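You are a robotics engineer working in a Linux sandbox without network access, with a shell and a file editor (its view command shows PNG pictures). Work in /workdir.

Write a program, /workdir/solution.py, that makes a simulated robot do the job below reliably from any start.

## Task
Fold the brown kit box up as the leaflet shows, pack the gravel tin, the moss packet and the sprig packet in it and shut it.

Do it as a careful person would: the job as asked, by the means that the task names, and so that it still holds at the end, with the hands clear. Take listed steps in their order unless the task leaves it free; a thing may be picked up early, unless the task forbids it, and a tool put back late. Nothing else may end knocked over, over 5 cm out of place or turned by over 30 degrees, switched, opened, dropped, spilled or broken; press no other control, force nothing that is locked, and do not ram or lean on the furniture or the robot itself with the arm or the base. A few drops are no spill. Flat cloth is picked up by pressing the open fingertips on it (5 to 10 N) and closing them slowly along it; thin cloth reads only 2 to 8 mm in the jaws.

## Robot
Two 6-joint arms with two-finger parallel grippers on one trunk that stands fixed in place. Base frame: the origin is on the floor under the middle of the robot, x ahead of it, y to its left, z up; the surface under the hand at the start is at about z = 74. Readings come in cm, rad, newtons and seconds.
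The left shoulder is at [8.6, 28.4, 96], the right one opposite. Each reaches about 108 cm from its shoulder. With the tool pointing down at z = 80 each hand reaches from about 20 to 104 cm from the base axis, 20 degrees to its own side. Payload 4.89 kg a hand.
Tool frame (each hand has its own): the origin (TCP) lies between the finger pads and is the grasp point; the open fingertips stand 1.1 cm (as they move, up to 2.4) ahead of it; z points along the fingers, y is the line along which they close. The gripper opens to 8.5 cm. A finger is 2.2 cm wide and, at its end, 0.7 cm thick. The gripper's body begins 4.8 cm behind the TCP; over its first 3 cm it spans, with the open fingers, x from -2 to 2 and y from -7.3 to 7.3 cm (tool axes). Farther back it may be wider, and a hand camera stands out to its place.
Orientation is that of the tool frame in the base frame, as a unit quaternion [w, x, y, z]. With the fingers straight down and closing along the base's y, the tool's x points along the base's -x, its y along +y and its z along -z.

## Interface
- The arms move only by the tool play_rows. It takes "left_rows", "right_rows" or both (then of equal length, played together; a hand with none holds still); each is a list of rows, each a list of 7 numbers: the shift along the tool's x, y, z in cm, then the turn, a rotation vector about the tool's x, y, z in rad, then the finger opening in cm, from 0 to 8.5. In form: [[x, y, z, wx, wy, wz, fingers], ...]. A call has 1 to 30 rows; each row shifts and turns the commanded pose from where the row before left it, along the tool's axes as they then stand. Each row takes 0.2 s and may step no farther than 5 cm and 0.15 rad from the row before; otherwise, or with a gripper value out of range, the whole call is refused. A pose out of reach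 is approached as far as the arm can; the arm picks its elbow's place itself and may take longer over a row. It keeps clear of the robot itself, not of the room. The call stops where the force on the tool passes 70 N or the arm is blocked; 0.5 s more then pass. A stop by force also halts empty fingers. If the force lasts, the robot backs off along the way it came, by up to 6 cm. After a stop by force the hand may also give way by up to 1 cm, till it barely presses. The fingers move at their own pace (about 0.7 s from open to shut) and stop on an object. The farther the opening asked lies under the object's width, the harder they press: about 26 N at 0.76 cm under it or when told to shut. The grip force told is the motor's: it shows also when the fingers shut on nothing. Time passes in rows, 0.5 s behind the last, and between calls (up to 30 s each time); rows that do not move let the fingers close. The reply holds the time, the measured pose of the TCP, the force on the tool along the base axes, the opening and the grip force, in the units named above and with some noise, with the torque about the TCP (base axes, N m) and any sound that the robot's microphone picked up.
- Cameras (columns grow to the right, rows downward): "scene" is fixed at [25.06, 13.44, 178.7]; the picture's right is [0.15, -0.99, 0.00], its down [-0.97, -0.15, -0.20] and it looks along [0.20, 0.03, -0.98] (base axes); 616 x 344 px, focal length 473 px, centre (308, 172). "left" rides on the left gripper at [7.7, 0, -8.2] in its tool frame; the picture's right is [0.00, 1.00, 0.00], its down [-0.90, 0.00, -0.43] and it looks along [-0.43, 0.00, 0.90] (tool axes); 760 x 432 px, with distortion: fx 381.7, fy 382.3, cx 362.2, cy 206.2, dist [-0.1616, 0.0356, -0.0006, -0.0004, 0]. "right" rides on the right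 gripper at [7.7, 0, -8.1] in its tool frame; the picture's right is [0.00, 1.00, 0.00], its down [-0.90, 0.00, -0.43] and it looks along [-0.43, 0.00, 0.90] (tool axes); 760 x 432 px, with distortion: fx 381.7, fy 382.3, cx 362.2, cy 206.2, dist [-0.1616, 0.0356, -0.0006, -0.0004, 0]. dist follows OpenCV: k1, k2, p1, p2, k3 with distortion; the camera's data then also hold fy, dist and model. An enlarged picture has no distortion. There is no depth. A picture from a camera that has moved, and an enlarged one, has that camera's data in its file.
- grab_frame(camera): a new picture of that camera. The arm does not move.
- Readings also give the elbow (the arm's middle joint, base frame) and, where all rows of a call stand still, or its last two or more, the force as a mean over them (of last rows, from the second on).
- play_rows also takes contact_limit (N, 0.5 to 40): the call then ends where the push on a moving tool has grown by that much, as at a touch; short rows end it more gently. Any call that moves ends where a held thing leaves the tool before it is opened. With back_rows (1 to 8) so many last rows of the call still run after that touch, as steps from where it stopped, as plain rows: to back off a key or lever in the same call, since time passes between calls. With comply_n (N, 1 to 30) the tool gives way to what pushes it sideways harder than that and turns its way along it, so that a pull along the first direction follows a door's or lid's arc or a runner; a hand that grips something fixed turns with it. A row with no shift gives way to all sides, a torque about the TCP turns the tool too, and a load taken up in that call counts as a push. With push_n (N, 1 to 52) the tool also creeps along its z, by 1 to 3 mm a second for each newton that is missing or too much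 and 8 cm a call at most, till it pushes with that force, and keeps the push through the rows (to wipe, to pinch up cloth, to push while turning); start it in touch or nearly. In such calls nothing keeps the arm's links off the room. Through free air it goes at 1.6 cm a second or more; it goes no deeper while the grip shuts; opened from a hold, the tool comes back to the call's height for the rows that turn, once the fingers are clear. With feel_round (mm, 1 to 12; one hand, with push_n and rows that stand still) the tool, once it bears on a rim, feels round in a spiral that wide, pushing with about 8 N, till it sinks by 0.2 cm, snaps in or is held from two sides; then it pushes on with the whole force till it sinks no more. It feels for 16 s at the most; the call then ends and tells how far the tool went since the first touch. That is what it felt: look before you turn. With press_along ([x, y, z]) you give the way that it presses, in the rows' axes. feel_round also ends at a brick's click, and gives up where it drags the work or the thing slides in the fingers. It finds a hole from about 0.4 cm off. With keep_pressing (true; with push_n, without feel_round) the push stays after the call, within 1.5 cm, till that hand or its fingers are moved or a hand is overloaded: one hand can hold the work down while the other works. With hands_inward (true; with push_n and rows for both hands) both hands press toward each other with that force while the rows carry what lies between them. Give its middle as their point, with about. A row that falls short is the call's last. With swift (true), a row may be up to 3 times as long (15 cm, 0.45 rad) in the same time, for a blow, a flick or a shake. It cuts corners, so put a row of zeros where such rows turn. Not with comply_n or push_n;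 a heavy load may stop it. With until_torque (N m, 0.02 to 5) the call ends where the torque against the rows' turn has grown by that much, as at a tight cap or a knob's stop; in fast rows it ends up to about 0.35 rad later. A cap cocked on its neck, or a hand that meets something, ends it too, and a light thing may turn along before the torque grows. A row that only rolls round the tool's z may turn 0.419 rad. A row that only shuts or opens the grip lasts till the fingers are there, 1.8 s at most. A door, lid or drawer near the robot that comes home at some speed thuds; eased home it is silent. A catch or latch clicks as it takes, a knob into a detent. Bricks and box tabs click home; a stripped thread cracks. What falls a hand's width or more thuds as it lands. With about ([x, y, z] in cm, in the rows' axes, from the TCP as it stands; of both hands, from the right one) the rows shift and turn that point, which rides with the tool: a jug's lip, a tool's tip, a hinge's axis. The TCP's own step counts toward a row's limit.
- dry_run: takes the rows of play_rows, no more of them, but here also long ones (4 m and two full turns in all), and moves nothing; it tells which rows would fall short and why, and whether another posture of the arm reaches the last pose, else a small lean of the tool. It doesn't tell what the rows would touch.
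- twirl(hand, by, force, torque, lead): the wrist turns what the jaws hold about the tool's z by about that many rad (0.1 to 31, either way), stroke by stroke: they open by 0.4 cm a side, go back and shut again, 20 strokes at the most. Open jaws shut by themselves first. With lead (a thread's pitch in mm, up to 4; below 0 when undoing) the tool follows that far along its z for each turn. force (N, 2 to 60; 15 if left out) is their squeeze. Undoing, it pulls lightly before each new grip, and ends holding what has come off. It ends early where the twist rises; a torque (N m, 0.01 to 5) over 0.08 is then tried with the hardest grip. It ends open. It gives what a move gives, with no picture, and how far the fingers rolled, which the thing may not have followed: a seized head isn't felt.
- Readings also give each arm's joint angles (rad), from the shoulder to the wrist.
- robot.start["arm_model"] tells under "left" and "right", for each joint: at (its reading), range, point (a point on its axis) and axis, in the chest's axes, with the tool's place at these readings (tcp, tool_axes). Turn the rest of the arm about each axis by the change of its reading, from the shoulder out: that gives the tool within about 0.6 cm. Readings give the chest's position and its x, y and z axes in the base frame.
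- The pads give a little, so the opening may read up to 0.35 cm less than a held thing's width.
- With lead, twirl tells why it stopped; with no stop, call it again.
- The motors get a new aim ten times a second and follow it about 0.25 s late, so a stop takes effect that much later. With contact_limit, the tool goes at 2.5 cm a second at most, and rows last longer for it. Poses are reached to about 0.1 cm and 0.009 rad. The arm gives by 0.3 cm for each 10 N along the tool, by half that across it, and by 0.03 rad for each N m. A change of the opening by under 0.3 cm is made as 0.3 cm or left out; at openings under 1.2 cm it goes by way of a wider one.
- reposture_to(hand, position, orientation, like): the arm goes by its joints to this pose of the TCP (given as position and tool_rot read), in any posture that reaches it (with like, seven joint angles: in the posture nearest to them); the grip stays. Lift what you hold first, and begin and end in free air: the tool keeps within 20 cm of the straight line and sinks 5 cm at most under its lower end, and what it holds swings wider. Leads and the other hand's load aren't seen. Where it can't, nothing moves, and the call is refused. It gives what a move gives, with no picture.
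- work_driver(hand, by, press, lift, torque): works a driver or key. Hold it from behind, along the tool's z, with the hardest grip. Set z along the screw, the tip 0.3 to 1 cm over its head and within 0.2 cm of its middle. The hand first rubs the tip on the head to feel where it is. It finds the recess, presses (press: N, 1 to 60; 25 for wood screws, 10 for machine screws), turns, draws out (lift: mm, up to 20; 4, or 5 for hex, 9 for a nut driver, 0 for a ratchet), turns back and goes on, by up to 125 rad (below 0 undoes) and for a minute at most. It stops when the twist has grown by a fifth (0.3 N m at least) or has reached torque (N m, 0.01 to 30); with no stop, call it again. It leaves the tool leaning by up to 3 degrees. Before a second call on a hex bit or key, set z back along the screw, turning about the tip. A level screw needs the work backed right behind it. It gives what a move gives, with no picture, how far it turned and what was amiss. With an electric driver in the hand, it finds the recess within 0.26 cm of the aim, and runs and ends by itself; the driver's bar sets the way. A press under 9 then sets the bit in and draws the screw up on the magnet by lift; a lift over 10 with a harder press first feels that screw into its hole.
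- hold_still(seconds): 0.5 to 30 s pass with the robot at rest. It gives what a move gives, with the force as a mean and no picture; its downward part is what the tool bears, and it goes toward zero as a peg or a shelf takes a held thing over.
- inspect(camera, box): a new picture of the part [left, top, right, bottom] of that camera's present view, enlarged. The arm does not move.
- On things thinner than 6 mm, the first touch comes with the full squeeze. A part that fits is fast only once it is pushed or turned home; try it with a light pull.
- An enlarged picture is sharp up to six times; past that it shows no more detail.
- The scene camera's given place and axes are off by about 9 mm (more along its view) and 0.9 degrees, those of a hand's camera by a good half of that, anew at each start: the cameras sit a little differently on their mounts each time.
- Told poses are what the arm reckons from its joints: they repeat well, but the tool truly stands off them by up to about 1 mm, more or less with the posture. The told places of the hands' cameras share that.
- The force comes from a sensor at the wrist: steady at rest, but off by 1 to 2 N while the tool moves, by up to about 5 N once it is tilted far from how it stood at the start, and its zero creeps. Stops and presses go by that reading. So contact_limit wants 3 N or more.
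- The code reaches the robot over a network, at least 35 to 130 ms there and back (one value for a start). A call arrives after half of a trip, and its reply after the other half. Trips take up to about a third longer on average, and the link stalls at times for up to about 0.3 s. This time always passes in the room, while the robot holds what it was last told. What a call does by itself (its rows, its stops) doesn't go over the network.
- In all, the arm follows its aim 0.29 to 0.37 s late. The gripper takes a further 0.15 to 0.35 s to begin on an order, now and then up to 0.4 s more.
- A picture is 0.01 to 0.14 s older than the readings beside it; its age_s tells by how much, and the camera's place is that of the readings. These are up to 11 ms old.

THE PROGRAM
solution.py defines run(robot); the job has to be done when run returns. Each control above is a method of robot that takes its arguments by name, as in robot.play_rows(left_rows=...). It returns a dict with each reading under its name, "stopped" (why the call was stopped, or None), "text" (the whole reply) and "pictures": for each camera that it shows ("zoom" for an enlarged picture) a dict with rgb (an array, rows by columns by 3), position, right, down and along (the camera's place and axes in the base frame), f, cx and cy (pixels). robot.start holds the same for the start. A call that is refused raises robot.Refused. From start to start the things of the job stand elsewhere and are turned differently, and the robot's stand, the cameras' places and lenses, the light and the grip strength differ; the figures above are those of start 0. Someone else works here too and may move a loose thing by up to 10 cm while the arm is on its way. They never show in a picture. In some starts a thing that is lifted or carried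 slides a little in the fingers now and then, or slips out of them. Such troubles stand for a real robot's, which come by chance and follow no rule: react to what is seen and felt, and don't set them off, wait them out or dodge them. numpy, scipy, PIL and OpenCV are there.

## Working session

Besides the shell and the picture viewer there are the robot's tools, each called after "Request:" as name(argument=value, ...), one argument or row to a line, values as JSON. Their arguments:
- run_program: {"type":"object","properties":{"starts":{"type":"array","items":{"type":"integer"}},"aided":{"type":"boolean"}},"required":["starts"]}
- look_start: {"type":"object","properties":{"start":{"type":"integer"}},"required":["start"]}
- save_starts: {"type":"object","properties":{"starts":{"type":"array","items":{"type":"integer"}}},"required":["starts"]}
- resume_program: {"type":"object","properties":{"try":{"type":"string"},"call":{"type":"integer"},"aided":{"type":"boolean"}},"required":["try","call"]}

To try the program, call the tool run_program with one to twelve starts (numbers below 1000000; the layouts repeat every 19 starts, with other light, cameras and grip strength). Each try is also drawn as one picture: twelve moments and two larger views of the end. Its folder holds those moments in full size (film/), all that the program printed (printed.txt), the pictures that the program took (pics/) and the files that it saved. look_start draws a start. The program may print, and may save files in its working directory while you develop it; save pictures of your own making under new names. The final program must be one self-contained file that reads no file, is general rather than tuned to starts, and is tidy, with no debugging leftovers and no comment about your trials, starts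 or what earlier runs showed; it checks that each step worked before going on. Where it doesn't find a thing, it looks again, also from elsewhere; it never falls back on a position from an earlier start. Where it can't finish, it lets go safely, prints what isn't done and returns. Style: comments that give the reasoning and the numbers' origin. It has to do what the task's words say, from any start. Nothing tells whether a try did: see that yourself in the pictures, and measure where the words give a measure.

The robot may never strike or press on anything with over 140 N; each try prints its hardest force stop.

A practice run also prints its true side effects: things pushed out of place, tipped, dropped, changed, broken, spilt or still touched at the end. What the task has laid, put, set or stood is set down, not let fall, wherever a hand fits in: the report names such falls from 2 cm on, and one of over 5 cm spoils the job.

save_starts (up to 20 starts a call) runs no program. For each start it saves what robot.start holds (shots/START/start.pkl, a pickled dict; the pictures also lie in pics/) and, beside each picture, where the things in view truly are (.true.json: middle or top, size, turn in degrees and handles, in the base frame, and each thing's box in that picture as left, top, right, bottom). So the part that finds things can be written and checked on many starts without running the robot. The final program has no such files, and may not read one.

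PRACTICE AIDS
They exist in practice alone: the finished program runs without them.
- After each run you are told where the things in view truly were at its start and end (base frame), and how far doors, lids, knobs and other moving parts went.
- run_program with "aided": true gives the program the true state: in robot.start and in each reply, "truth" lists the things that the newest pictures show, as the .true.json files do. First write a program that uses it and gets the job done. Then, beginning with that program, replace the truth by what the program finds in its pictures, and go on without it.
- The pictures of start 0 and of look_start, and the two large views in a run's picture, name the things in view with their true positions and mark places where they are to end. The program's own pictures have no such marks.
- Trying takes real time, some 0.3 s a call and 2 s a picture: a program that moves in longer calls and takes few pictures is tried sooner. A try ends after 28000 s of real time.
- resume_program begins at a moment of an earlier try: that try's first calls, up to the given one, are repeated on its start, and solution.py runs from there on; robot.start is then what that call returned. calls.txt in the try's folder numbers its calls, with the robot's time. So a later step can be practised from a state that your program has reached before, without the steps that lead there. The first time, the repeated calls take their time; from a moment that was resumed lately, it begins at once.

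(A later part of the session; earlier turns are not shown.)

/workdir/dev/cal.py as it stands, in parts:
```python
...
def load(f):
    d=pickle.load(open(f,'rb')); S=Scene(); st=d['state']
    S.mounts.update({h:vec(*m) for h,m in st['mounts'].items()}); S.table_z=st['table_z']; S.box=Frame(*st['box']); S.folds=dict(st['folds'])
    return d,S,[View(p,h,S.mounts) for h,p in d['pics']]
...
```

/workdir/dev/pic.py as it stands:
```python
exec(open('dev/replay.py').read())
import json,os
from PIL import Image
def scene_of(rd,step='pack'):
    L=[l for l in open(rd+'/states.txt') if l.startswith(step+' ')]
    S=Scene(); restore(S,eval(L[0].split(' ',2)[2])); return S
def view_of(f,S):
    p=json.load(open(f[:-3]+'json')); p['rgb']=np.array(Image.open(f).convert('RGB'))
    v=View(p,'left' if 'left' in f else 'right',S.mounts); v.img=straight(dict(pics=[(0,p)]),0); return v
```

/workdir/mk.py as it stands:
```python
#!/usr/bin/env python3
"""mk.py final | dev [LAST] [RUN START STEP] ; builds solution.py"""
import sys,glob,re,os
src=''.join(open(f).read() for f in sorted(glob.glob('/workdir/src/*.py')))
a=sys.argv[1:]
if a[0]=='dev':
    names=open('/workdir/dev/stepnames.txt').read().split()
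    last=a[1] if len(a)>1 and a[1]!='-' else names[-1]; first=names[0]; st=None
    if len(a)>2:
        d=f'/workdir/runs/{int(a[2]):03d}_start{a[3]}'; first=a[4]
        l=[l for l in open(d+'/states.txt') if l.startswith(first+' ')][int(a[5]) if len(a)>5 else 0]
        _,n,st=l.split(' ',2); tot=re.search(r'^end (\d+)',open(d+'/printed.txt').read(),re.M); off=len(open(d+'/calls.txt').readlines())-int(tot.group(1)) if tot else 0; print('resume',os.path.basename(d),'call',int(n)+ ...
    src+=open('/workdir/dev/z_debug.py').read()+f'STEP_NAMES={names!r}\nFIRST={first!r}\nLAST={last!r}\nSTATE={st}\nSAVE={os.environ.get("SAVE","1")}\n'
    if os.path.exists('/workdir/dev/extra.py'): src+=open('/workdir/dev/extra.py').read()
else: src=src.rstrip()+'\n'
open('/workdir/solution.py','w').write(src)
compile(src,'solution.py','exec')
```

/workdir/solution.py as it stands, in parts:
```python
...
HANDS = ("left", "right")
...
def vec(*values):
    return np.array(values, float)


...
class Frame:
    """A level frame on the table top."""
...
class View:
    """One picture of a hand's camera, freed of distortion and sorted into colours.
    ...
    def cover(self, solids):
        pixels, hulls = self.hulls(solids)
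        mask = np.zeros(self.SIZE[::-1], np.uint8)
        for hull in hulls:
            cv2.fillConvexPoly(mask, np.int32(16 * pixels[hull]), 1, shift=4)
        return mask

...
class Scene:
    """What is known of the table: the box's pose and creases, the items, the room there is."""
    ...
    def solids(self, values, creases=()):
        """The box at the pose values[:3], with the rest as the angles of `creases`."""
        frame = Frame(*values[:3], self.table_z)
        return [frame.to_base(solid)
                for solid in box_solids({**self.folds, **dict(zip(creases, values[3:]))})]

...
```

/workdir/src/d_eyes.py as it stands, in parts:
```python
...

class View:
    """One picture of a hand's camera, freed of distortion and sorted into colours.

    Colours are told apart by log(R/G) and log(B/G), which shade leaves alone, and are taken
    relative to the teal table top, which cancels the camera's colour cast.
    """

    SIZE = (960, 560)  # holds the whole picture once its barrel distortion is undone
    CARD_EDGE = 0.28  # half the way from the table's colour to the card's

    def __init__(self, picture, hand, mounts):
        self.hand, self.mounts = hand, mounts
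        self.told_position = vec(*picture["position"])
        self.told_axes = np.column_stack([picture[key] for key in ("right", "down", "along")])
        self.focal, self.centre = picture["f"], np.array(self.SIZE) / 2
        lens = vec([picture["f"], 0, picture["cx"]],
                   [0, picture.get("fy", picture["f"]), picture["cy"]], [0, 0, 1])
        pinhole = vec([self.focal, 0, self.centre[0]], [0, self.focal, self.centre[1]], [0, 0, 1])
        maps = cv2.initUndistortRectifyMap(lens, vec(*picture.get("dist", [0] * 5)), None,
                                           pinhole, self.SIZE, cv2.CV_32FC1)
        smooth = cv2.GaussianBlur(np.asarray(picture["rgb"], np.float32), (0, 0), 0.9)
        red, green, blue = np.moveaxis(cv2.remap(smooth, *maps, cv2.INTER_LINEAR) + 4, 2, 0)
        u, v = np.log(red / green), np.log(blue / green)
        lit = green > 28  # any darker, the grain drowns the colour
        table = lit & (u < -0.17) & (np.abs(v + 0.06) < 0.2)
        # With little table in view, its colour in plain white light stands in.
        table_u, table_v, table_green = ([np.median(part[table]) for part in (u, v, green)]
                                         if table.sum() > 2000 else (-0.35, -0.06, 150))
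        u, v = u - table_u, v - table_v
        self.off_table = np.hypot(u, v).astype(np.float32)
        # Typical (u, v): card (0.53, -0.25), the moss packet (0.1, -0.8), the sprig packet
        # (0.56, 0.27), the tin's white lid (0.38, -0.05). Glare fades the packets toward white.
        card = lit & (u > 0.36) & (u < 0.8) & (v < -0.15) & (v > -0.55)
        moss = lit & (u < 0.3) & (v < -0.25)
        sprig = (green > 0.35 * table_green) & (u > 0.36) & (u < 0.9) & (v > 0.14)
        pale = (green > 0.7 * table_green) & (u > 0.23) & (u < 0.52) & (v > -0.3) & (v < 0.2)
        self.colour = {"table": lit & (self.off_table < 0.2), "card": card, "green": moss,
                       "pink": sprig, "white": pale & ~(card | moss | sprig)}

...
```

```bash
cd /workdir && ls shots | wc -l && ls shots/1000 shots/1000/pics && python3 - <<'E'
import pickle,json
s=pickle.load(open('shots/1000/start.pkl','rb'))
print(s.keys()); print({k:(v.keys()) for k,v in s['pictures'].items()})
import glob
print(json.dumps(json.load(open(glob.glob('shots/1000/pics/*right.true.json')[0])))[:1500])
E
cat dev/cal.py; cat dev/allitems.py
```

```text
179
shots/1000:
pics
start.pkl

shots/1000/pics:
000_left.json
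000_left.png
000_left.true.json
000_right.json
000_right.png
000_right.true.json
000_scene.json
000_scene.png
000_scene.true.json
dict_keys(['stopped', 'text', 'time_s', 'left_position', 'left_tool_rot', 'left_wrist_force', 'left_moment', 'left_grip_width', 'left_finger_force', 'left_joint angles', 'left_elbow', 'right_position', 'right_tool_rot', 'right_wrist_force', 'right_moment', 'right_grip_width', 'right_finger_force', 'right_joint angles', 'right_elbow', 'chest position', 'chest axes', 'pictures', 'arm_model'])
{'scene': dict_keys(['position', 'right', 'down', 'along', 'f', 'cx', 'cy', 'age_s', 'rgb']), 'right': dict_keys(['position', 'right', 'down', 'along', 'f', 'cx', 'cy', 'fy', 'dist', 'model', 'age_s', 'rgb']), 'left': dict_keys(['position', 'right', 'down', 'along', 'f', 'cx', 'cy', 'fy', 'dist', 'model', 'age_s', 'rgb'])}
{"time_s": 0.0, "things": [{"name": "brown kit box", "centre": [47.1, 8.3, 74.1], "size": [18.3, 19.3, 0.3], "yaw": -19.0, "tilt": 0, "foot_top_z": [74.0, 74.3], "box": [643, -34, 768, 83]}, {"name": "gravel tin", "centre": [65.0, -7.4, 75.0], "size": [5.3, 5.3, 2.0], "yaw": 100.0, "tilt": 0, "foot_top_z": [74.0, 76.0], "box": [567, 108, 625, 165]}, {"name": "brown kit box inside", "top": [47.2, 8.5, 74.3], "size": [15.6, 15.6], "yaw": -19.0}, {"name": "moss packet", "centre": [62.1, -22.2, 75.0], "size": [7.5, 4.5, 2.0], "yaw": 146.0, "tilt": 0, "foot_top_z": [74.0, 76.0], "box": [414, 53, 506, 151]}, {"name": "sprig packet", "centre": [33.8, -23.4, 75.0], "size": [8.5, 4.0, 2.0], "yaw": 23.0, "tilt": 0, "foot_top_z": [74.0, 76.0]}, {"name": "brown kit box back wall", "centre": [51.1, 20.0, 74.1], "moves": "turns", "axis": [0.95, -0.32, 0.0], "pivot": [50.2, 17.5, 74.1], "now": -0.0, "shut_open": [90.0, 0.0]}, {"name": "brown kit box right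 back ear", "centre": [62.2, 16.2, 74.1], "handles": [[62.5, 18.5, 74.1]], "moves": "turns", "axis": [0.95, -0.32, 0.0], "pivot": [61.4, 13.4, 74.1], "now": 0.0, "shut_open": [90.0, 0.0], "box": [745, 99, 770, 143]}, {"name": "brown kit box right side", "centre": [58.3, 4.6, 74.1], "moves": "turns", "axis": [-0.32, -0.95, 0.0], "pivot": [55.8, 5.4, 74.1], "now": 0.0, "shut_open": [90.0, 0.0], "box": [620, 12, 769, 134]}, {"name": "brown kit box lid", "centre": [54.8, 31.2, 74.1], "moves": "turns", "axis": [0.95, -0.32, 0.0], "pivot": [51.9,
import sys,pickle; sys.path.insert(0,'/workdir')
from solution import *
from PIL import Image
np.set_printoptions(precision=2,suppress=True,linewidth=200)
def load(f):
    d=pickle.load(open(f,'rb')); S=Scene(); st=d['state']
    S.mounts.update({h:vec(*m) for h,m in st['mounts'].items()}); S.table_z=st['table_z']; S.box=Frame(*st['box']); S.folds=dict(st['folds'])
    return d,S,[View(p,h,S.mounts) for h,p in d['pics']]
if __name__=='__main__':
    d,S,views=load(sys.argv[1])
    def solids_of(values):
        S.mounts.update(zip(HANDS, values[3:].reshape(2, 6))); return S.solids(values)
    guess=vec(S.box.x,S.box.y,S.box.yaw,*np.zeros(12))
    values,err,misses=fit_edges(views,solids_of,guess,vec(3,3,5,*[0.5]*12),reaches=(30,20,12,6,3,3))
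    print(values,d['tb']); print([(len(m),int((np.abs(m)<2).sum())) for m in misses])
    ims=[]
    for v,(h,p) in zip(views,d['pics']):
        im=np.zeros((560,960,3),np.uint8); im[v.colour['table']]=(0,90,90); im[v.colour['card']]=(170,110,50)
        sol=solids_of(values); a,b,seen=v.card_edges(sol,3)
        cs=cv2.findContours(v.cover(sol),cv2.RETR_LIST,cv2.CHAIN_APPROX_NONE)[0]; cv2.drawContours(im,cs,-1,(255,255,255),1)
        for q in seen: cv2.circle(im,tuple(np.int32(q)),3,(255,0,0),-1)
        ims.append(np.vstack([cv2.resize(np.asarray(p['rgb']),(320,182)),cv2.resize(im,(320,186),interpolation=cv2.INTER_AREA)]))
    Image.fromarray(np.vstack([np.hstack(ims[0::2]),np.hstack(ims[1::2])])).save('/workdir/pics/m.png')
exec(open('dev/pic.py').read())
# every right picture of the given runs: which items are found, and are they where an item ever was?
for rd in sys.argv[1:]:
    s=int(rd.split('start')[1]); T={x['name']:x for x in json.load(open(f'shots/{s%19}/pics/000_scene.true.json'))['things']}
    S=scene_of(rd); box=S.box; n={k:[0,0] for k in ITEMS}; errs=[]
    for f in sorted(glob.glob(rd+'/pics/*_right.png')+glob.glob(rd+'/pics/00[3-9]_left.png')):
        v=view_of(f,S); S.items={}
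        for name in S.find_items([v]):
            it=S.items[name]; d=np.hypot(it.x-T[name]['centre'][0],it.y-T[name]['centre'][1]); sp=vec(*ITEMS[name].spot,0)
            d2=np.linalg.norm(box.from_base(it.origin)-sp); d3=np.hypot(it.x-box.x-sp[0],it.y+8-sp[1])
            if min(d,d2,d3)<2: n[name][0]+=1; errs+=[d] if d<2 else []
            else: print('  odd',f[5:],name,vec(it.x,it.y,it.yaw),f'{d:.1f} {d2:.1f} {d3:.1f}')
    print(rd,[v[0] for v in n.values()],np.percentile(errs,[50,90,100]))
```

```bash
cd /workdir && cat > dev/expo.py <<'E'
import sys,pickle,glob,os,json; sys.path.insert(0,'/workdir')
from solution import *
np.set_printoptions(precision=2,suppress=True,linewidth=200)
rows=[]
for d in sorted(glob.glob('shots/*'),key=lambda p:int(p.split('/')[1])):
    s=int(d.split('/')[1]); st=pickle.load(open(d+'/start.pkl','rb'))
    T={x['name']:x for x in json.load(open(d+'/pics/000_scene.true.json'))['things']}
    b=T['brown kit box']; S=Scene(); S.box=Frame(*b['centre'][:2],b['yaw'],74)
    for h in HANDS:
        p=st['pictures'][h]; v=View(p,h,S.mounts)
        lens = vec([p["f"], 0, p["cx"]],[0, p["fy"], p["cy"]], [0, 0, 1])
        pin = vec([v.focal, 0, v.centre[0]], [0, v.focal, v.centre[1]], [0, 0, 1])
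        maps = cv2.initUndistortRectifyMap(lens, vec(*p["dist"]), None,pin, v.SIZE, cv2.CV_32FC1)
        im=cv2.remap(np.asarray(p['rgb']),*maps,cv2.INTER_LINEAR)
        cov=v.cover(S.solids((S.box.x,S.box.y,S.box.yaw)))
        inner=cv2.erode(cov,np.ones((15,15))).astype(bool)&(im.max(2)>0)
        inner[330:]=False
        ring=(cv2.dilate(cov,np.ones((61,61)))-cv2.dilate(cov,np.ones((25,25)))).astype(bool)&(im.max(2)>0); ring[330:]=False
        if inner.sum()<1500 or ring.sum()<500: continue
        c=np.median(im[inner],0); t=np.median(im[ring],0)
        rows.append((s,h,*c,*t,v.colour['card'][inner].mean(),v.colour['table'][ring].mean()))
pickle.dump(rows,open('dev/expo.pkl','wb'))
rows.sort(key=lambda r:r[3])
print(len(rows))
for r in rows[:12]+rows[-30:]: print(r[0],r[1],np.array(r[2:5]),np.array(r[5:8]),'%.2f %.2f'%r[8:])
g=np.array([r[6] for r in rows]); print(np.percentile(g,[0,1,5,25,50,75,95,99,100]))
print('low card share'); 
for r in sorted(rows,key=lambda r:r[8])[:25]: print(r[0],r[1],np.array(r[2:5]),np.array(r[5:8]),'%.2f %.2f'%r[8:])
E
python3 dev/expo.py
```

```text
326
1141 left [110.  90.  64.] [ 72. 106.  99.] 0.99 1.00
1078 left [106.  91.  67.] [ 89. 133. 131.] 0.99 1.00
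9 left [115.  92.  65.] [ 84. 103.  93.] 0.99 0.95
1123 right [112.  92.  66.] [64. 95. 89.] 1.00 1.00
1005 left [120.  96.  69.] [ 85. 122. 114.] 0.99 1.00
17 left [121.  97.  70.] [ 78. 114. 108.] 0.99 1.00
1049 left [126.  97.  65.] [102. 138. 122.] 0.99 1.00
3 left [117.  98.  69.] [ 87. 128. 119.] 0.99 1.00
1050 left [121.  98.  71.] [ 90. 133. 125.] 1.00 1.00
1139 right [120.  98.  71.] [ 76. 111. 105.] 1.00 1.00
1011 left [120. 100.  73.] [ 81. 116. 104.] 0.83 1.00
1071 right [119. 100.  69.] [ 81. 121. 102.] 0.99 0.74
1038 right [199. 169. 131.] [119. 170. 169.] 0.99 1.00
1146 right [200. 169. 133.] [128. 181. 175.] 0.99 1.00
1036 right [216. 170. 115.] [118. 157. 135.] 0.99 1.00
1081 right [201. 171. 124.] [138. 196. 183.] 0.99 1.00
1150 left [206. 172. 128.] [140. 195. 185.] 0.99 1.00
1019 right [197. 173. 131.] [126. 189. 183.] 1.00 1.00
1129 right [205. 173. 126.] [130. 179. 164.] 1.00 0.79
1081 left [196. 174. 130.] [135. 207. 201.] 0.99 1.00
1036 left [213. 175. 126.] [136. 183. 165.] 0.99 1.00
1072 left [213. 175. 125.] [147. 171. 157.] 0.99 0.78
1076 right [218. 175. 123.] [121. 166. 149.] 0.99 1.00
1039 left [209. 176. 126.] [139. 194. 179.] 0.99 1.00
1042 left [217. 176. 126.] [141. 194. 180.] 0.99 0.99
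1054 right [205. 176. 130.] [128. 181. 172.] 0.93 0.87
1056 right [201. 176. 138.] [119. 180. 181.] 1.00 0.97
1129 left [201. 176. 128.] [143. 178. 161.] 1.00 0.66
12 right [204. 177. 136.] [117. 175. 167.] 0.99 1.00
1134 left [224. 178. 123.] [160. 209. 184.] 1.00 1.00
1149 right [221. 181. 132.] [121. 164. 147.] 0.99 0.77
1138 right [216. 188. 149.] [134. 193. 190.] 1.00 1.00
1015 right [220. 189. 147.] [136. 196. 191.] 0.99 1.00
1104 left [224. 189. 142.] [155. 213. 201.] 1.00 1.00
1074 left [224. 190. 137.] [142. 200. 183.] 0.99 1.00
1142 right [227. 191. 143.] [139. 196. 186.] 0.99 1.00
1083 right [238. 195. 139.] [157. 215. 196.] 1.00 1.00
1055 right [241. 197. 139.] [148. 199. 179.] 0.99 1.00
10 left [248. 206. 151.] [172. 236. 220.] 1.00 1.00
8 right [248. 211. 159.] [138. 196. 185.] 1.00 0.98
35 left [253. 219. 165.] [171. 234. 224.] 0.83 0.96
1055 left [254. 231. 168.] [184. 247. 222.] 0.68 1.00
[ 95.   103.25 116.   134.   151.   170.   196.   214.5  247.  ]
low card share
1040 right [124. 105.  76.] [ 85. 117. 102.] 0.67 1.00
1055 left [254. 231. 168.] [184. 247. 222.] 0.68 1.00
35 left [253. 219. 165.] [171. 234. 224.] 0.83 0.96
1011 left [120. 100.  73.] [ 81. 116. 104.] 0.83 1.00
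1122 left [151. 124.  86.] [ 85. 124. 110.] 0.86 1.00
1124 left [198. 158. 114.] [136. 183. 174.] 0.87 1.00
1145 right [176. 143. 100.] [115. 160. 143.] 0.90 1.00
1065 left [135. 108.  75.] [ 85. 123. 109.] 0.91 1.00
0 left [151. 121.  90.] [107. 147. 135.] 0.91 1.00
1003 right [167. 141. 100.] [114. 163. 150.] 0.92 1.00
1139 left [149. 125.  94.] [115. 140. 128.] 0.92 0.86
1054 right [205. 176. 130.] [128. 181. 172.] 0.93 0.87
1100 left [141. 113.  82.] [ 83. 122. 114.] 0.94 1.00
1158 left [155. 132.  94.] [114. 134. 117.] 0.94 0.87
1017 left [176. 152. 109.] [ 99. 145. 135.] 0.95 1.00
1037 right [157. 126.  89.] [111. 155. 142.] 0.95 1.00
1060 left [129. 103.  73.] [ 86. 122. 113.] 0.96 1.00
1048 right [153. 139. 110.] [106. 164. 167.] 0.97 1.00
1116 left [188. 157. 111.] [138. 194. 180.] 0.97 1.00
1035 left [138. 115.  87.] [114. 146. 141.] 0.97 0.90
1156 left [166. 133.  94.] [ 97. 136. 123.] 0.97 0.95
13 left [171. 149. 115.] [ 99. 153. 152.] 0.97 1.00
1043 left [130. 102.  73.] [ 79. 113. 105.] 0.97 1.00
1045 left [181. 154. 110.] [111. 160. 148.] 0.97 1.00
1088 left [164. 133.  94.] [ 99. 131. 118.] 0.98 0.82
```

```bash
cd /workdir && cat > dev/cls.py <<'E'
import sys,pickle,glob,os,json; sys.path.insert(0,'/workdir')
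from solution import *
from PIL import Image
def classes(v):
    im=np.zeros((560,960,3),np.uint8)
    for k,c in dict(table=(0,90,90),card=(170,110,50),green=(0,220,0),pink=(255,100,200),white=(255,255,255)).items(): im[v.colour[k]]=c
    return im
def sheet(pairs,cols=4,w=400):
    ims=[]
    for lab,p,h in pairs:
        v=View(p,h,Scene().mounts)
        a=cv2.resize(np.asarray(p['rgb']),(w,int(w*.568)),interpolation=cv2.INTER_AREA); cv2.putText(a,lab,(3,14),0,0.5,(255,0,0),1)
        ims.append(np.vstack([a,cv2.resize(classes(v),(w,int(w*.583)),interpolation=cv2.INTER_AREA)]))
    while len(ims)%cols: ims.append(ims[0]*0)
    Image.fromarray(np.vstack([np.hstack(ims[i:i+cols]) for i in range(0,len(ims),cols)])).save('/workdir/pics/m.png')
if __name__=='__main__':
    pairs=[]
    for a in sys.argv[1:]:
        s,h=a[:-1],dict(l='left',r='right')[a[-1]]
        pairs.append((a,pickle.load(open(f'shots/{s}/start.pkl','rb'))['pictures'][h],h))
    sheet(pairs)
E
python3 dev/cls.py 1040r 1011l 1122l 1124l 1055l 1055r 35l 8r
```

```text
(no output)
```

View /workdir/pics/m.png

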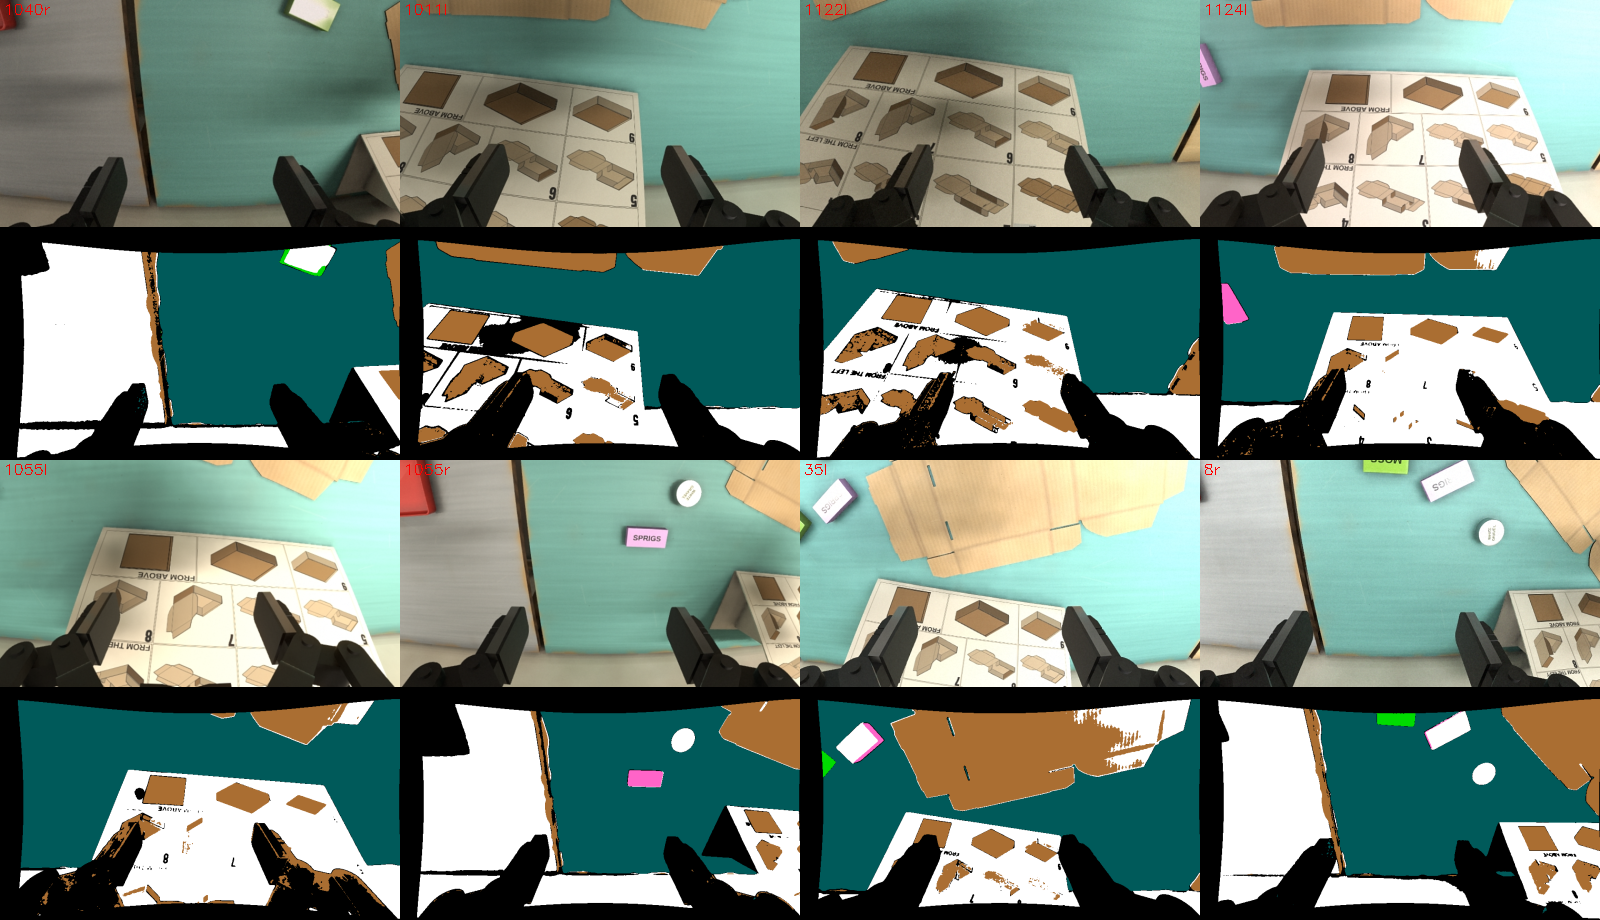

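```bash
cd /workdir && ./mk.py final && ls runs/094_start35/ && python3 dev/cal.py runs/094_start35/f011_calibrate.pkl && cat > /tmp/px.py <<'E'
import sys; sys.argv=['x']; exec(open('/workdir/dev/cal.py').read().split("if __name__")[0])
import matplotlib; matplotlib.use('Agg')
E
python3 -c "import matplotlib; print(matplotlib.__version__)"
```

```text
calls.txt
f011_calibrate.pkl
f013_calibrate.pkl
f015_calibrate.pkl
f017_calibrate.pkl
film
film.png
log.txt
pics
printed.txt
solution.py
states.txt
[48.14 22.67  0.44  0.2  -0.43  0.23 -0.93 -0.02 -0.13  0.61  0.77 -0.28 -0.08  0.01 -0.52] [48.2  22.87  0.59]
[(37, 32), (264, 255), (70, 70), (139, 139), (6, 6), (160, 160), (0, 0), (162, 147), (56, 52), (146, 146)]Traceback (most recent call last):
  File "<string>", line 1, in <module>
    import matplotlib; print(matplotlib.__version__)
    ^^^^^^^^^^^^^^^^^
ModuleNotFoundError: No module named 'matplotlib'
```

View /workdir/pics/m.png

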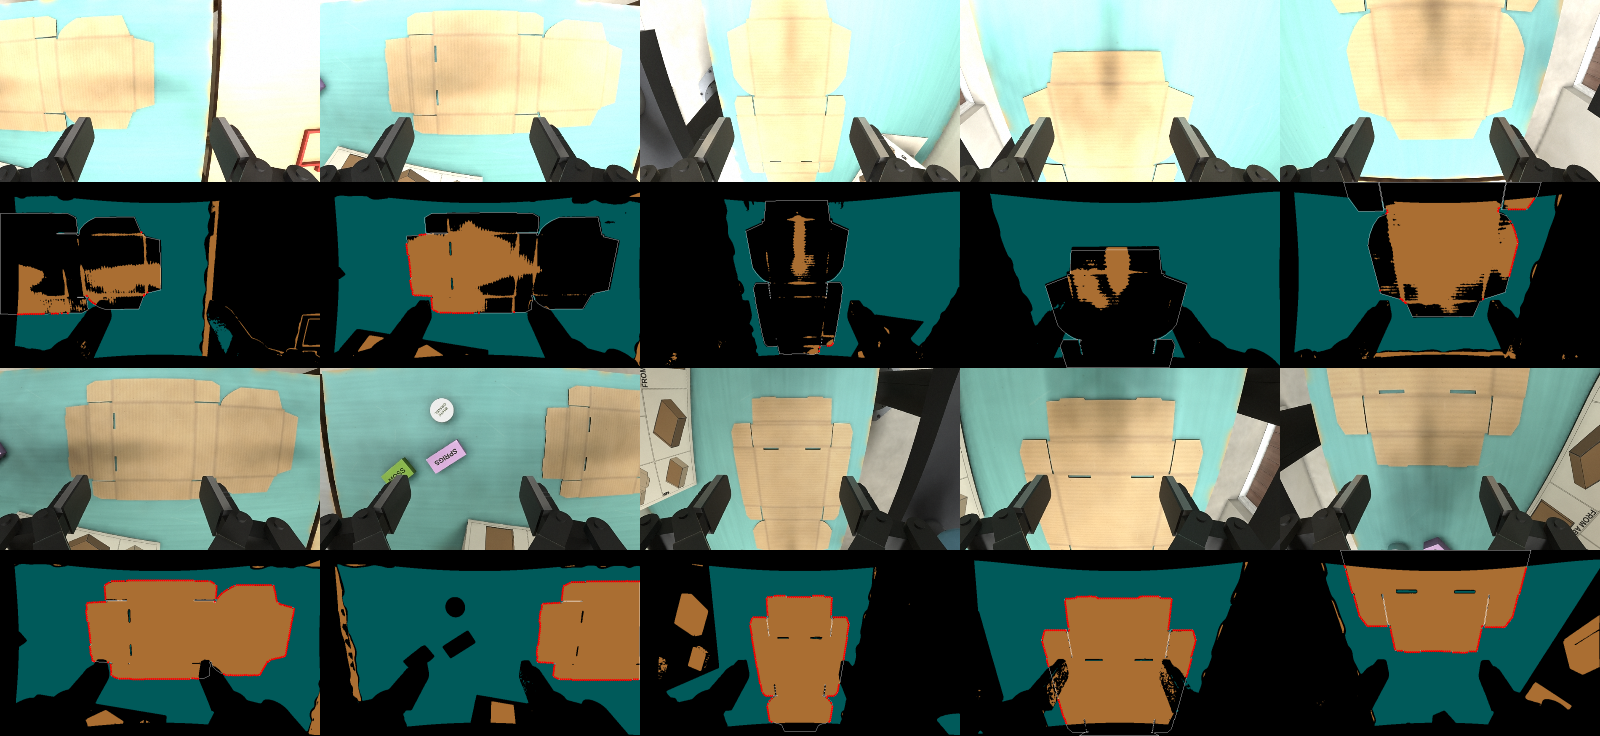

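```bash
cd /workdir && cat > /tmp/px.py <<'E'
import sys; exec(open('/workdir/dev/cal.py').read().split("if __name__")[0])
d,S,views=load('runs/094_start35/f011_calibrate.pkl')
vals=vec(48.14,22.67,0.44,0.2,-0.43,0.23,-0.93,-0.02,-0.13,0.61,0.77,-0.28,-0.08,0.01,-0.52)
S.mounts.update(zip(HANDS,vals[3:].reshape(2,6)))
def und(p,v):
    lens = vec([p["f"], 0, p["cx"]],[0, p["fy"], p["cy"]], [0, 0, 1])
    pin = vec([v.focal, 0, v.centre[0]], [0, v.focal, v.centre[1]], [0, 0, 1])
    maps = cv2.initUndistortRectifyMap(lens, vec(*p["dist"]), None,pin, v.SIZE, cv2.CV_32FC1)
    return cv2.remap(cv2.GaussianBlur(np.asarray(p['rgb'],np.float32),(0,0),0.9),*maps,cv2.INTER_LINEAR)
for v,(h,p) in zip(views,d['pics']):
    if h!='left': continue
    im=und(p,v); cov=v.cover(S.solids(vals))
    inner=cv2.erode(cov,np.ones((15,15))).astype(bool)&(im[...,0]>150)
    ring=(cv2.dilate(cov,np.ones((61,61)))-cv2.dilate(cov,np.ones((25,25)))).astype(bool)&(im[...,1]>150)
    for nm,m in (('card',inner),('table',ring)):
        px=im[m]; k=px[:,2] if nm=='card' else px[:,0]; o=np.argsort(k)
        print(nm,*[np.median(px[o[int(len(o)*a):int(len(o)*a)+200]],0).round().astype(int) for a in (0.02,0.1,0.3,0.5,0.7,0.9,0.97)])
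    print('max',np.asarray(p['rgb']).max((0,1)))
E
python3 /tmp/px.py
```

```text
card [247 208 155] [254 219 164] [254 232 174] [254 241 183] [254 250 192] [255 254 200] [255 254 205]
table [162 231 220] [173 250 236] [189 254 253] [192 255 254] [195 255 255] [201 255 255] [203 255 255]
max [255 255 255]
card [228 194 144] [241 205 154] [254 224 171] [254 246 188] [255 254 197] [254 254 213] [255 255 222]
table [144 212 201] [164 237 224] [187 255 254] [203 254 254] [208 255 255] [219 254 254] [224 255 255]
max [255 255 255]
card [254 227 169] [254 240 180] [254 251 191] [254 254 197] [255 254 204] [255 254 212] [255 255 220]
table [164 242 228] [176 254 241] [190 255 255] [205 254 254] [216 254 254] [226 254 254] [253 254 250]
max [255 255 255]
card [222 186 137] [254 217 160] [254 233 174] [254 245 184] [254 254 197] [255 254 212] [254 254 218]
table [157 220 210] [165 240 231] [174 250 239] [192 254 253] [206 254 254] [216 254 254] [221 254 254]
max [255 255 255]
card [205 172 126] [234 198 147] [253 214 160] [254 226 171] [254 237 181] [254 250 190] [255 254 195]
table [150 216 209] [158 229 222] [168 238 231] [190 254 254] [193 255 254] [196 255 255] [199 255 255]
max [255 255 255]
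```

```bash
cd /workdir && cp -r src dev/src_094 && cat dev/pic.py && ls runs/094_start31/pics | head -80 | tr '\n' ' ' && cat runs/094_start31/states.txt | head -5 | cut -c1-600 && cat dev/z_debug.py
```

```text
exec(open('dev/replay.py').read())
import json,os
from PIL import Image
def scene_of(rd,step='pack'):
    L=[l for l in open(rd+'/states.txt') if l.startswith(step+' ')]
    S=Scene(); restore(S,eval(L[0].split(' ',2)[2])); return S
def view_of(f,S):
    p=json.load(open(f[:-3]+'json')); p['rgb']=np.array(Image.open(f).convert('RGB'))
    v=View(p,'left' if 'left' in f else 'right',S.mounts); v.img=straight(dict(pics=[(0,p)]),0); return v
000_left.json 000_left.png 000_right.json 000_right.png 000_scene.json 000_scene.png 003_left.json 003_left.png 004_right.json 004_right.png 008_left.json 008_left.png 009_right.json 009_right.png 013_left.json 013_left.png 014_right.json 014_right.png 034_left.json 034_left.png 035_right.json 035_right.png 053_left.json 053_left.png 054_right.json 054_right.png 058_left.json 058_left.png 059_right.json 059_right.png 063_left.json 063_left.png 064_right.json 064_right.png 067_left.json 067_left.png 068_right.json 068_right.png 072_left.json 072_left.png 073_right.json 073_right.png 077_left.json 077_left.png 078_right.json 078_right.png 082_right.json 082_right.png 092_right.json 092_right.png 107_right.json 107_right.png 122_right.json 122_right.png 131_right.json 131_right.png 139_right.json 139_right.png 145_left.json 145_left.png 154_left.json 154_left.png 162_left.json 162_left.png 170_left.json 170_left.png 175_right.json 175_right.png 223_left.json 223_left.png 224_right.json 224_right.png 244_left.json 244_left.png 245_right.json 245_right.png 248_left.json 248_left.png 249_right.json 249_right.png survey 0 {'mounts':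 {'left': [0.0, 0.0, 0.0, 0.0, 0.0, 0.0], 'right': [0.0, 0.0, 0.0, 0.0, 0.0, 0.0]}, 'table_z': 74.0, 'box': None, 'folds': {}, 'items': {}, 'near_edge': None, 'far_limit': None, 'set_down': [], 'clicks': 0, 'place': None, 'openings': {'left': 8.5, 'right': 8.5}}
square_up 8 {'mounts': {'left': [0.0, 0.0, 0.0, 0.0, 0.0, 0.0], 'right': [0.0, 0.0, 0.0, 0.0, 0.0, 0.0]}, 'table_z': 74.0, 'box': [46.64306120986795, 8.523325594389286, -19.0, 74.0], 'folds': {}, 'items': {'sprig packet': [33.37956934161938, -22.618599430924505, 22.0, 74.0], 'moss packet': [61.13392402249541, -21.508145555744406, -35.0, 74.0], 'gravel tin': [64.03905131667803, -7.046940254165046, 0.0, 74.0]}, 'near_edge': 24.5, 'far_limit': 73.0, 'set_down': [], 'clicks': 0, 'place': None, 'openings': {'left': 8.5, 'right': 8.5}}
calibrate 43 {'mounts': {'left': [0.0, 0.0, 0.0, 0.0, 0.0, 0.0], 'right': [0.0, 0.0, 0.0, 0.0, 0.0, 0.0]}, 'table_z': 74.02059118928291, 'box': [47.1962206344564, 22.53482144451746, 0.11523919502075956, 74.02059118928291], 'folds': {}, 'items': {'sprig packet': [33.37956934161938, -22.618599430924505, 22.0, 74.0], 'moss packet': [61.13392402249541, -21.508145555744406, -35.0, 74.0], 'gravel tin': [64.03905131667803, -7.046940254165046, 0.0, 74.0]}, 'near_edge': 24.5, 'far_limit': 73.0, 'set_down': [], 'clicks': 0, 'place': [46.0, 22.0, 0.0, 74.0], 'openings': {'left': 8.5, 'right': 8.5}}
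raise_sides 63 {'mounts': {'left': [0.4042911397829483, 0.5841304744171096, -0.6828170508615773, -0.30953594963148173, 0.05326534399224288, 0.006655564188928988], 'right': [-0.174317239617891, 0.26062974942325257, -0.8034221388248534, -0.31992357156097107, -0.5433441720268861, -0.6328034482004481]}, 'table_z': 74.02059118928291, 'box': [47.25534531415529, 22.65709785352989, 0.3023539732598664, 74.02059118928291], 'folds': {}, 'items': {'sprig packet': [33.37956934161938, -22.618599430924505, 22.0, 74.0], 'moss packet': [61.13392402249541, -21.508145555744406, -35.0, 74.0], 'gravel tin': [64.03
fold_front_ears 98 {'mounts': {'left': [0.4042911397829483, 0.5841304744171096, -0.6828170508615773, -0.30953594963148173, 0.05326534399224288, 0.006655564188928988], 'right': [-0.174317239617891, 0.26062974942325257, -0.8034221388248534, -0.31992357156097107, -0.5433441720268861, -0.6328034482004481]}, 'table_z': 74.02059118928291, 'box': [47.57363064738242, 22.728217958864523, 0.680945665093805, 74.02059118928291], 'folds': {'far side': 79.38866176726849, 'near side': 75.97744691641324}, 'items': {'sprig packet': [33.37956934161938, -22.618599430924505, 22.0, 74.0], 'moss packet': [61.133924

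# ================= development only
import pickle, time as _time
np.set_printoptions(precision=2, suppress=True, linewidth=220)
_PIV={'back wall':(0,9.65),'front wall':(0,-9.65),'left side':(-9.15,0),'right side':(9.15,0)}
_SH={'left side':'NS','right side':'FS','left front ear':'NFE','right front ear':'FFE','left back ear':'NBE','right back ear':'FBE','front wall':'FW','wall top':'WT','inner wall':'IW','back wall':'BW','lid':'LID','left lid wing':'NW','right lid wing':'FWG','lid flap':'FL'}
_TN={'near side':'left side','far side':'right side','near front ear':'left front ear','far front ear':'right front ear','near back ear':'left back ear','far back ear':'right back ear','near wing':'left lid wing','far wing':'right lid wing','flap':'lid flap'}
class Spy:
    def __init__(s,robot):
        s.r=robot; s.start=robot.start; s.Refused=robot.Refused; s.n=0; s.T={}; s.log=open('log.txt','w'); s.job=None; s.last={}; s.see(robot.start); s.ang={}; s.t=0
    def see(s,r):
        t=r.get('truth')
        if t is None: return
        if isinstance(t,dict): t=t['things']
        s.T={x['name'].replace('brown kit box ',''):x for x in t}; s.last.update(s.T)
    def true_box(s):
        T=s.T
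        if 'brown kit box' not in T: return None
        A=[(0,0)];B=[T['brown kit box']['centre'][:2]]
        for n in _PIV:
            if n in T: A.append(_PIV[n]);B.append(T[n]['pivot'][:2])
        A=np.array(A,float);B=np.array(B,float); a=A-A.mean(0); b=B-B.mean(0)
        ang=np.arctan2((a[:,0]*b[:,1]-a[:,1]*b[:,0]).sum(),(a*b).sum()) if len(A)>2 else np.radians(T['brown kit box']['yaw'])
        R=np.array([[np.cos(ang),-np.sin(ang)],[np.sin(ang),np.cos(ang)]])
        return np.r_[B.mean(0)-R@A.mean(0),np.degrees(ang)]
    def changes(s,full=False):
        o=''
        for k,v in _SH.items():
            if k in s.last:
                a=s.last[k]['now']
                if (full and abs(a)>1) or abs(a-s.ang.get(k,0))>=1: o+=f' {v}={a:.0f}'; s.ang[k]=a
        return o
    def __getattr__(s,name):
        f=getattr(s.r,name)
        def call(**kw):
            r=f(**kw); s.n+=1; s.see(r); s.t=r.get('time_s',s.t)
            if name!='grab_frame' and s.job:
                o=f'{s.n:4d} {s.t:5.0f} {name[:4]}'
                box=s.job.scene.box or Frame(0,0,0,74); old=s.job.arms.reply; s.job.arms.reply=r
                for h in HANDS:
                    if h+'_rows' in kw: o+=f" {h[0]}{box.from_base(s.job.arms.fingertips(h))} w{r[h+'_grip_width']:.2f} F{np.round(np.array(r[h+'_wrist_force'])@box.rotation).astype(int)}"
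                s.job.arms.reply=old
                o+=s.changes(); tb=s.true_box()
                if tb is not None:
                    d=tb-(box.x,box.y,box.yaw)
                    if np.abs(d*(1,1,.3)).max()>0.25: o+=f' off{d}'
                    if s.T['brown kit box']['tilt']: o+=f" tilt{s.T['brown kit box']['tilt']}"
                if r.get('stopped'): o+=' STOP '+(r['stopped'][:70] if 'as was asked' not in r['stopped'] else 'touch')
                o+=''.join(' '+l for l in r['text'].splitlines() if l.startswith('heard'))
                print(o,file=s.log,flush=True)
            return r
        return call
def instrument(job,spy):
    spy.job=job; S=job.scene; k=[0]
    def say(*a):
        print(*a,file=spy.log,flush=True)
    pic=job.arms.picture; recent={}
    def picture(hand):
        p=pic(hand); recent[hand]=p; return p
    job.arms.picture=picture
    vw=job.views
    def views(*hands):
        vs=vw(*hands)
        for v in vs: v.raw=recent[v.hand]
        return vs
    job.views=views
    def wrap(name):
        f=getattr(S,name)
        def g(views,*a,**kw):
            k[0]+=1; st=state(job); err=None
            try: return f(views,*a,**kw)
            except Trouble as e: err=e; raise
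            finally:
                if SAVE or err: pickle.dump(dict(fn=name,args=a,state=st,pics=[(v.hand,v.raw) for v in views],truth=dict(spy.last),tb=spy.true_box()),open(f'f{k[0]:03d}_{name}.pkl','wb'))
                o=f'   #{k[0]} {name}'; tb=spy.true_box(); b=S.box
                if name=='find_item':
                    it=S.items.get(a[0]); t=spy.last.get(a[0]); o+=f' {a[0]} '+(f'{vec(it.x,it.y,it.yaw)}' if it else 'none')
                    if it and t: o+=f" err {vec(it.x-t['centre'][0],it.y-t['centre'][1],(it.yaw-t['yaw']+90)%180-90)}"
                elif name=='measure_room': o+=f' edge {S.near_edge} far {S.far_limit} leaflet {spy.last.get("leaflet",{}).get("centre")} {spy.last.get("leaflet",{}).get("yaw")}'
                elif b:
                    o+=f' {vec(b.x,b.y,b.yaw)} z{S.table_z:.2f}'+(f' err {vec(b.x,b.y,b.yaw)-tb}' if tb is not None else '')
                    for c in (a[0] if a and name=='fit_box' else ()): o+=f" {c}={S.folds.get(c,0):.0f}/{spy.last.get(_TN.get(c,c),{}).get('now')}"
                    if name=='calibrate': o+=f' {S.mounts}'
                say(o,err or '')
        setattr(S,name,g)
    for n in('search_box','fit_box','calibrate','find_item','measure_room'): wrap(n)
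    def step(name):
        f=getattr(job,name)
        def g(*a,**kw):
            say(f'== {name} call {spy.n}'+spy.changes(True))
            print(name,spy.n,repr(state(job)),file=open('states.txt','a'))
            try: return f(*a,**kw)
            except Trouble as e: say('!! trouble in',name,':',e); raise
        g.__name__=name; setattr(job,name,g)
    for n in STEP_NAMES: step(n)
def state(job):
    S=job.scene; fr=lambda b:b and [float(b.x),float(b.y),float(b.yaw),float(b.table_z)]
    return dict(mounts={h:[float(x) for x in m] for h,m in S.mounts.items()},table_z=float(S.table_z),box=fr(S.box),folds={k:float(v) for k,v in S.folds.items()},items={k:fr(v) for k,v in S.items.items()},near_edge=S.near_edge and float(S.near_edge),far_limit=S.far_limit and float(S.far_limit),set_down=sorted(job.set_down),clicks=job.arms.clicks,place=fr(job.place),openings={h:float(job.arms.aim[h].opening) for h in HANDS})
def restore(S,st):
    S.mounts.update({h:vec(*m) for h,m in st['mounts'].items()}); S.table_z=st['table_z']; S.box=st['box'] and Frame(*st['box']); S.folds=dict(st['folds']); S.items={k:Frame(*v) for k,v in st['items'].items()}; S.near_edge=st['near_edge']; S.far_limit=st['far_limit']
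def run(robot):
    t0=_time.time(); spy=Spy(robot); job=Job(spy); instrument(job,spy)
    names=STEP_NAMES[STEP_NAMES.index(FIRST):STEP_NAMES.index(LAST)+1]
    if STATE:
        restore(job.scene,STATE); job.set_down=set(STATE.get('set_down',())); job.arms.clicks=STATE.get('clicks',2*(STATE['folds'].get('wall top',0)==90)); job.place=STATE.get('place') and Frame(*STATE['place']) or job.scene.box
        for h in HANDS: job.arms.aim[h]=job.arms.aim[h]._replace(opening=STATE['openings'][h])
    try:
        if hasattr(job,'work'): job.work([getattr(job,n) for n in names])
        else:
            for n in names: getattr(job,n)()
    except Trouble as e: print('TROUBLE',e)
    print('end',spy.n,'calls',f'{spy.t:.0f} s sim, {_time.time()-t0:.0f} s real',spy.changes(True))
```

```bash
cd /workdir && python3 - <<'E'
p='src/d_eyes.py'; s=open(p).read()
old=s[s.index("        red, green, blue = np.moveaxis(cv2.remap(smooth"):s.index("        self.colour = {")]
new='''        rgb = cv2.remap(smooth, *maps, cv2.INTER_LINEAR) + 4
        lit = rgb[..., 1] > 28  # any darker, the grain drowns the colour
        table = table_colour(rgb[lit])
        red, green, blue = np.moveaxis(restore_highlights(rgb / table, rgb > CLIPPED), 2, 0)
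        u, v = np.log(red / green), np.log(blue / green)
        self.off_table = np.hypot(u, v).astype(np.float32)
        # Typical (u, v): card (0.53, -0.25), the moss packet (0.1, -0.8), the sprig packet
        # (0.56, 0.27), the tin's white lid (0.38, -0.05). Glare fades the packets toward white.
        card = lit & (u > 0.36) & (u < 0.8) & (v < -0.15) & (v > -0.55)
        moss = lit & (u < 0.3) & (v < -0.25)
        sprig = (green > 0.35) & (u > 0.36) & (u < 0.9) & (v > 0.14)
        pale = (green > 0.7) & (u > 0.23) & (u < 0.52) & (v > -0.3) & (v < 0.2)
'''
s=s.replace(old,new)
s=s.replace('''class View:
''','''CLIPPED = 252  # from here up, a channel may truly be brighter than it reads


def table_colour(pixels):
    """The teal table top's red, green and blue; with little of it in view, its usual ones."""
    u, _, v = np.log(pixels / pixels[:, 1:2]).T
    table = pixels[(u < -0.17) & (np.abs(v + 0.06) < 0.2)]
    # Its red is the last to clip, and so is the measure of its brightness.
    red = np.median(table[:, 0]) if len(table) > 2000 else 105
    true = table[(table[:, 1] < CLIPPED) & (table[:, 0] > red / 2)]
    return red * (np.median(true / true[:, :1], axis=0) if len(true) > 2000 else vec(1, 1.42, 1.34))


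def restore_highlights(rgb, clipped):
    """Work out clipped channels from the one that is left; `rgb` is relative to the table.

    Where red has clipped and blue has not, it is card; where red is left, it is table. White
    things would have to lie in 1.7 times the usual light to be either, and are left as they are.
    """
    card = vec(1.55, 0.91, 0.71)
    warm = clipped[..., :1]
    light = np.where(warm, rgb[..., 2:] / card[2], rgb[..., :1])
    known = (light < 1.35) & ~(warm & clipped[..., 2:])
    return np.where(clipped & known, np.maximum(rgb, light * np.where(warm, card, 1)), rgb)


class View:
''')
open(p,'w').write(s)
E
./mk.py final && python3 dev/cal.py runs/094_start35/f011_calibrate.pkl && python3 - <<'E'
import pickle,numpy as np
r=pickle.load(open('/workdir/dev/expo.pkl','rb'))
a=np.array([x[2:8] for x in r if x[6]<200 and x[9]>0.97])
print(np.percentile(a[:,:3]/a[:,3:],[5,50,95],axis=0), np.median(a[:,3:]/a[:,3:4],0), np.median(a[:,3]))
E
```

```text
[48.15 22.82  0.44  0.09 -0.11  0.38 -0.57  0.14 -0.16  0.54  1.   -0.22  0.18  0.15 -0.53] [48.2  22.87  0.59]
[(176, 173), (264, 263), (274, 262), (139, 138), (175, 172), (158, 153), (94, 94), (163, 158), (204, 197), (87, 85)]
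[[1.32069357 0.76474497 0.58346856]
 [1.54639175 0.89375    0.688     ]
 [1.79620631 1.04035096 0.80725415]] [1.         1.43925234 1.34057971] 106.0
```

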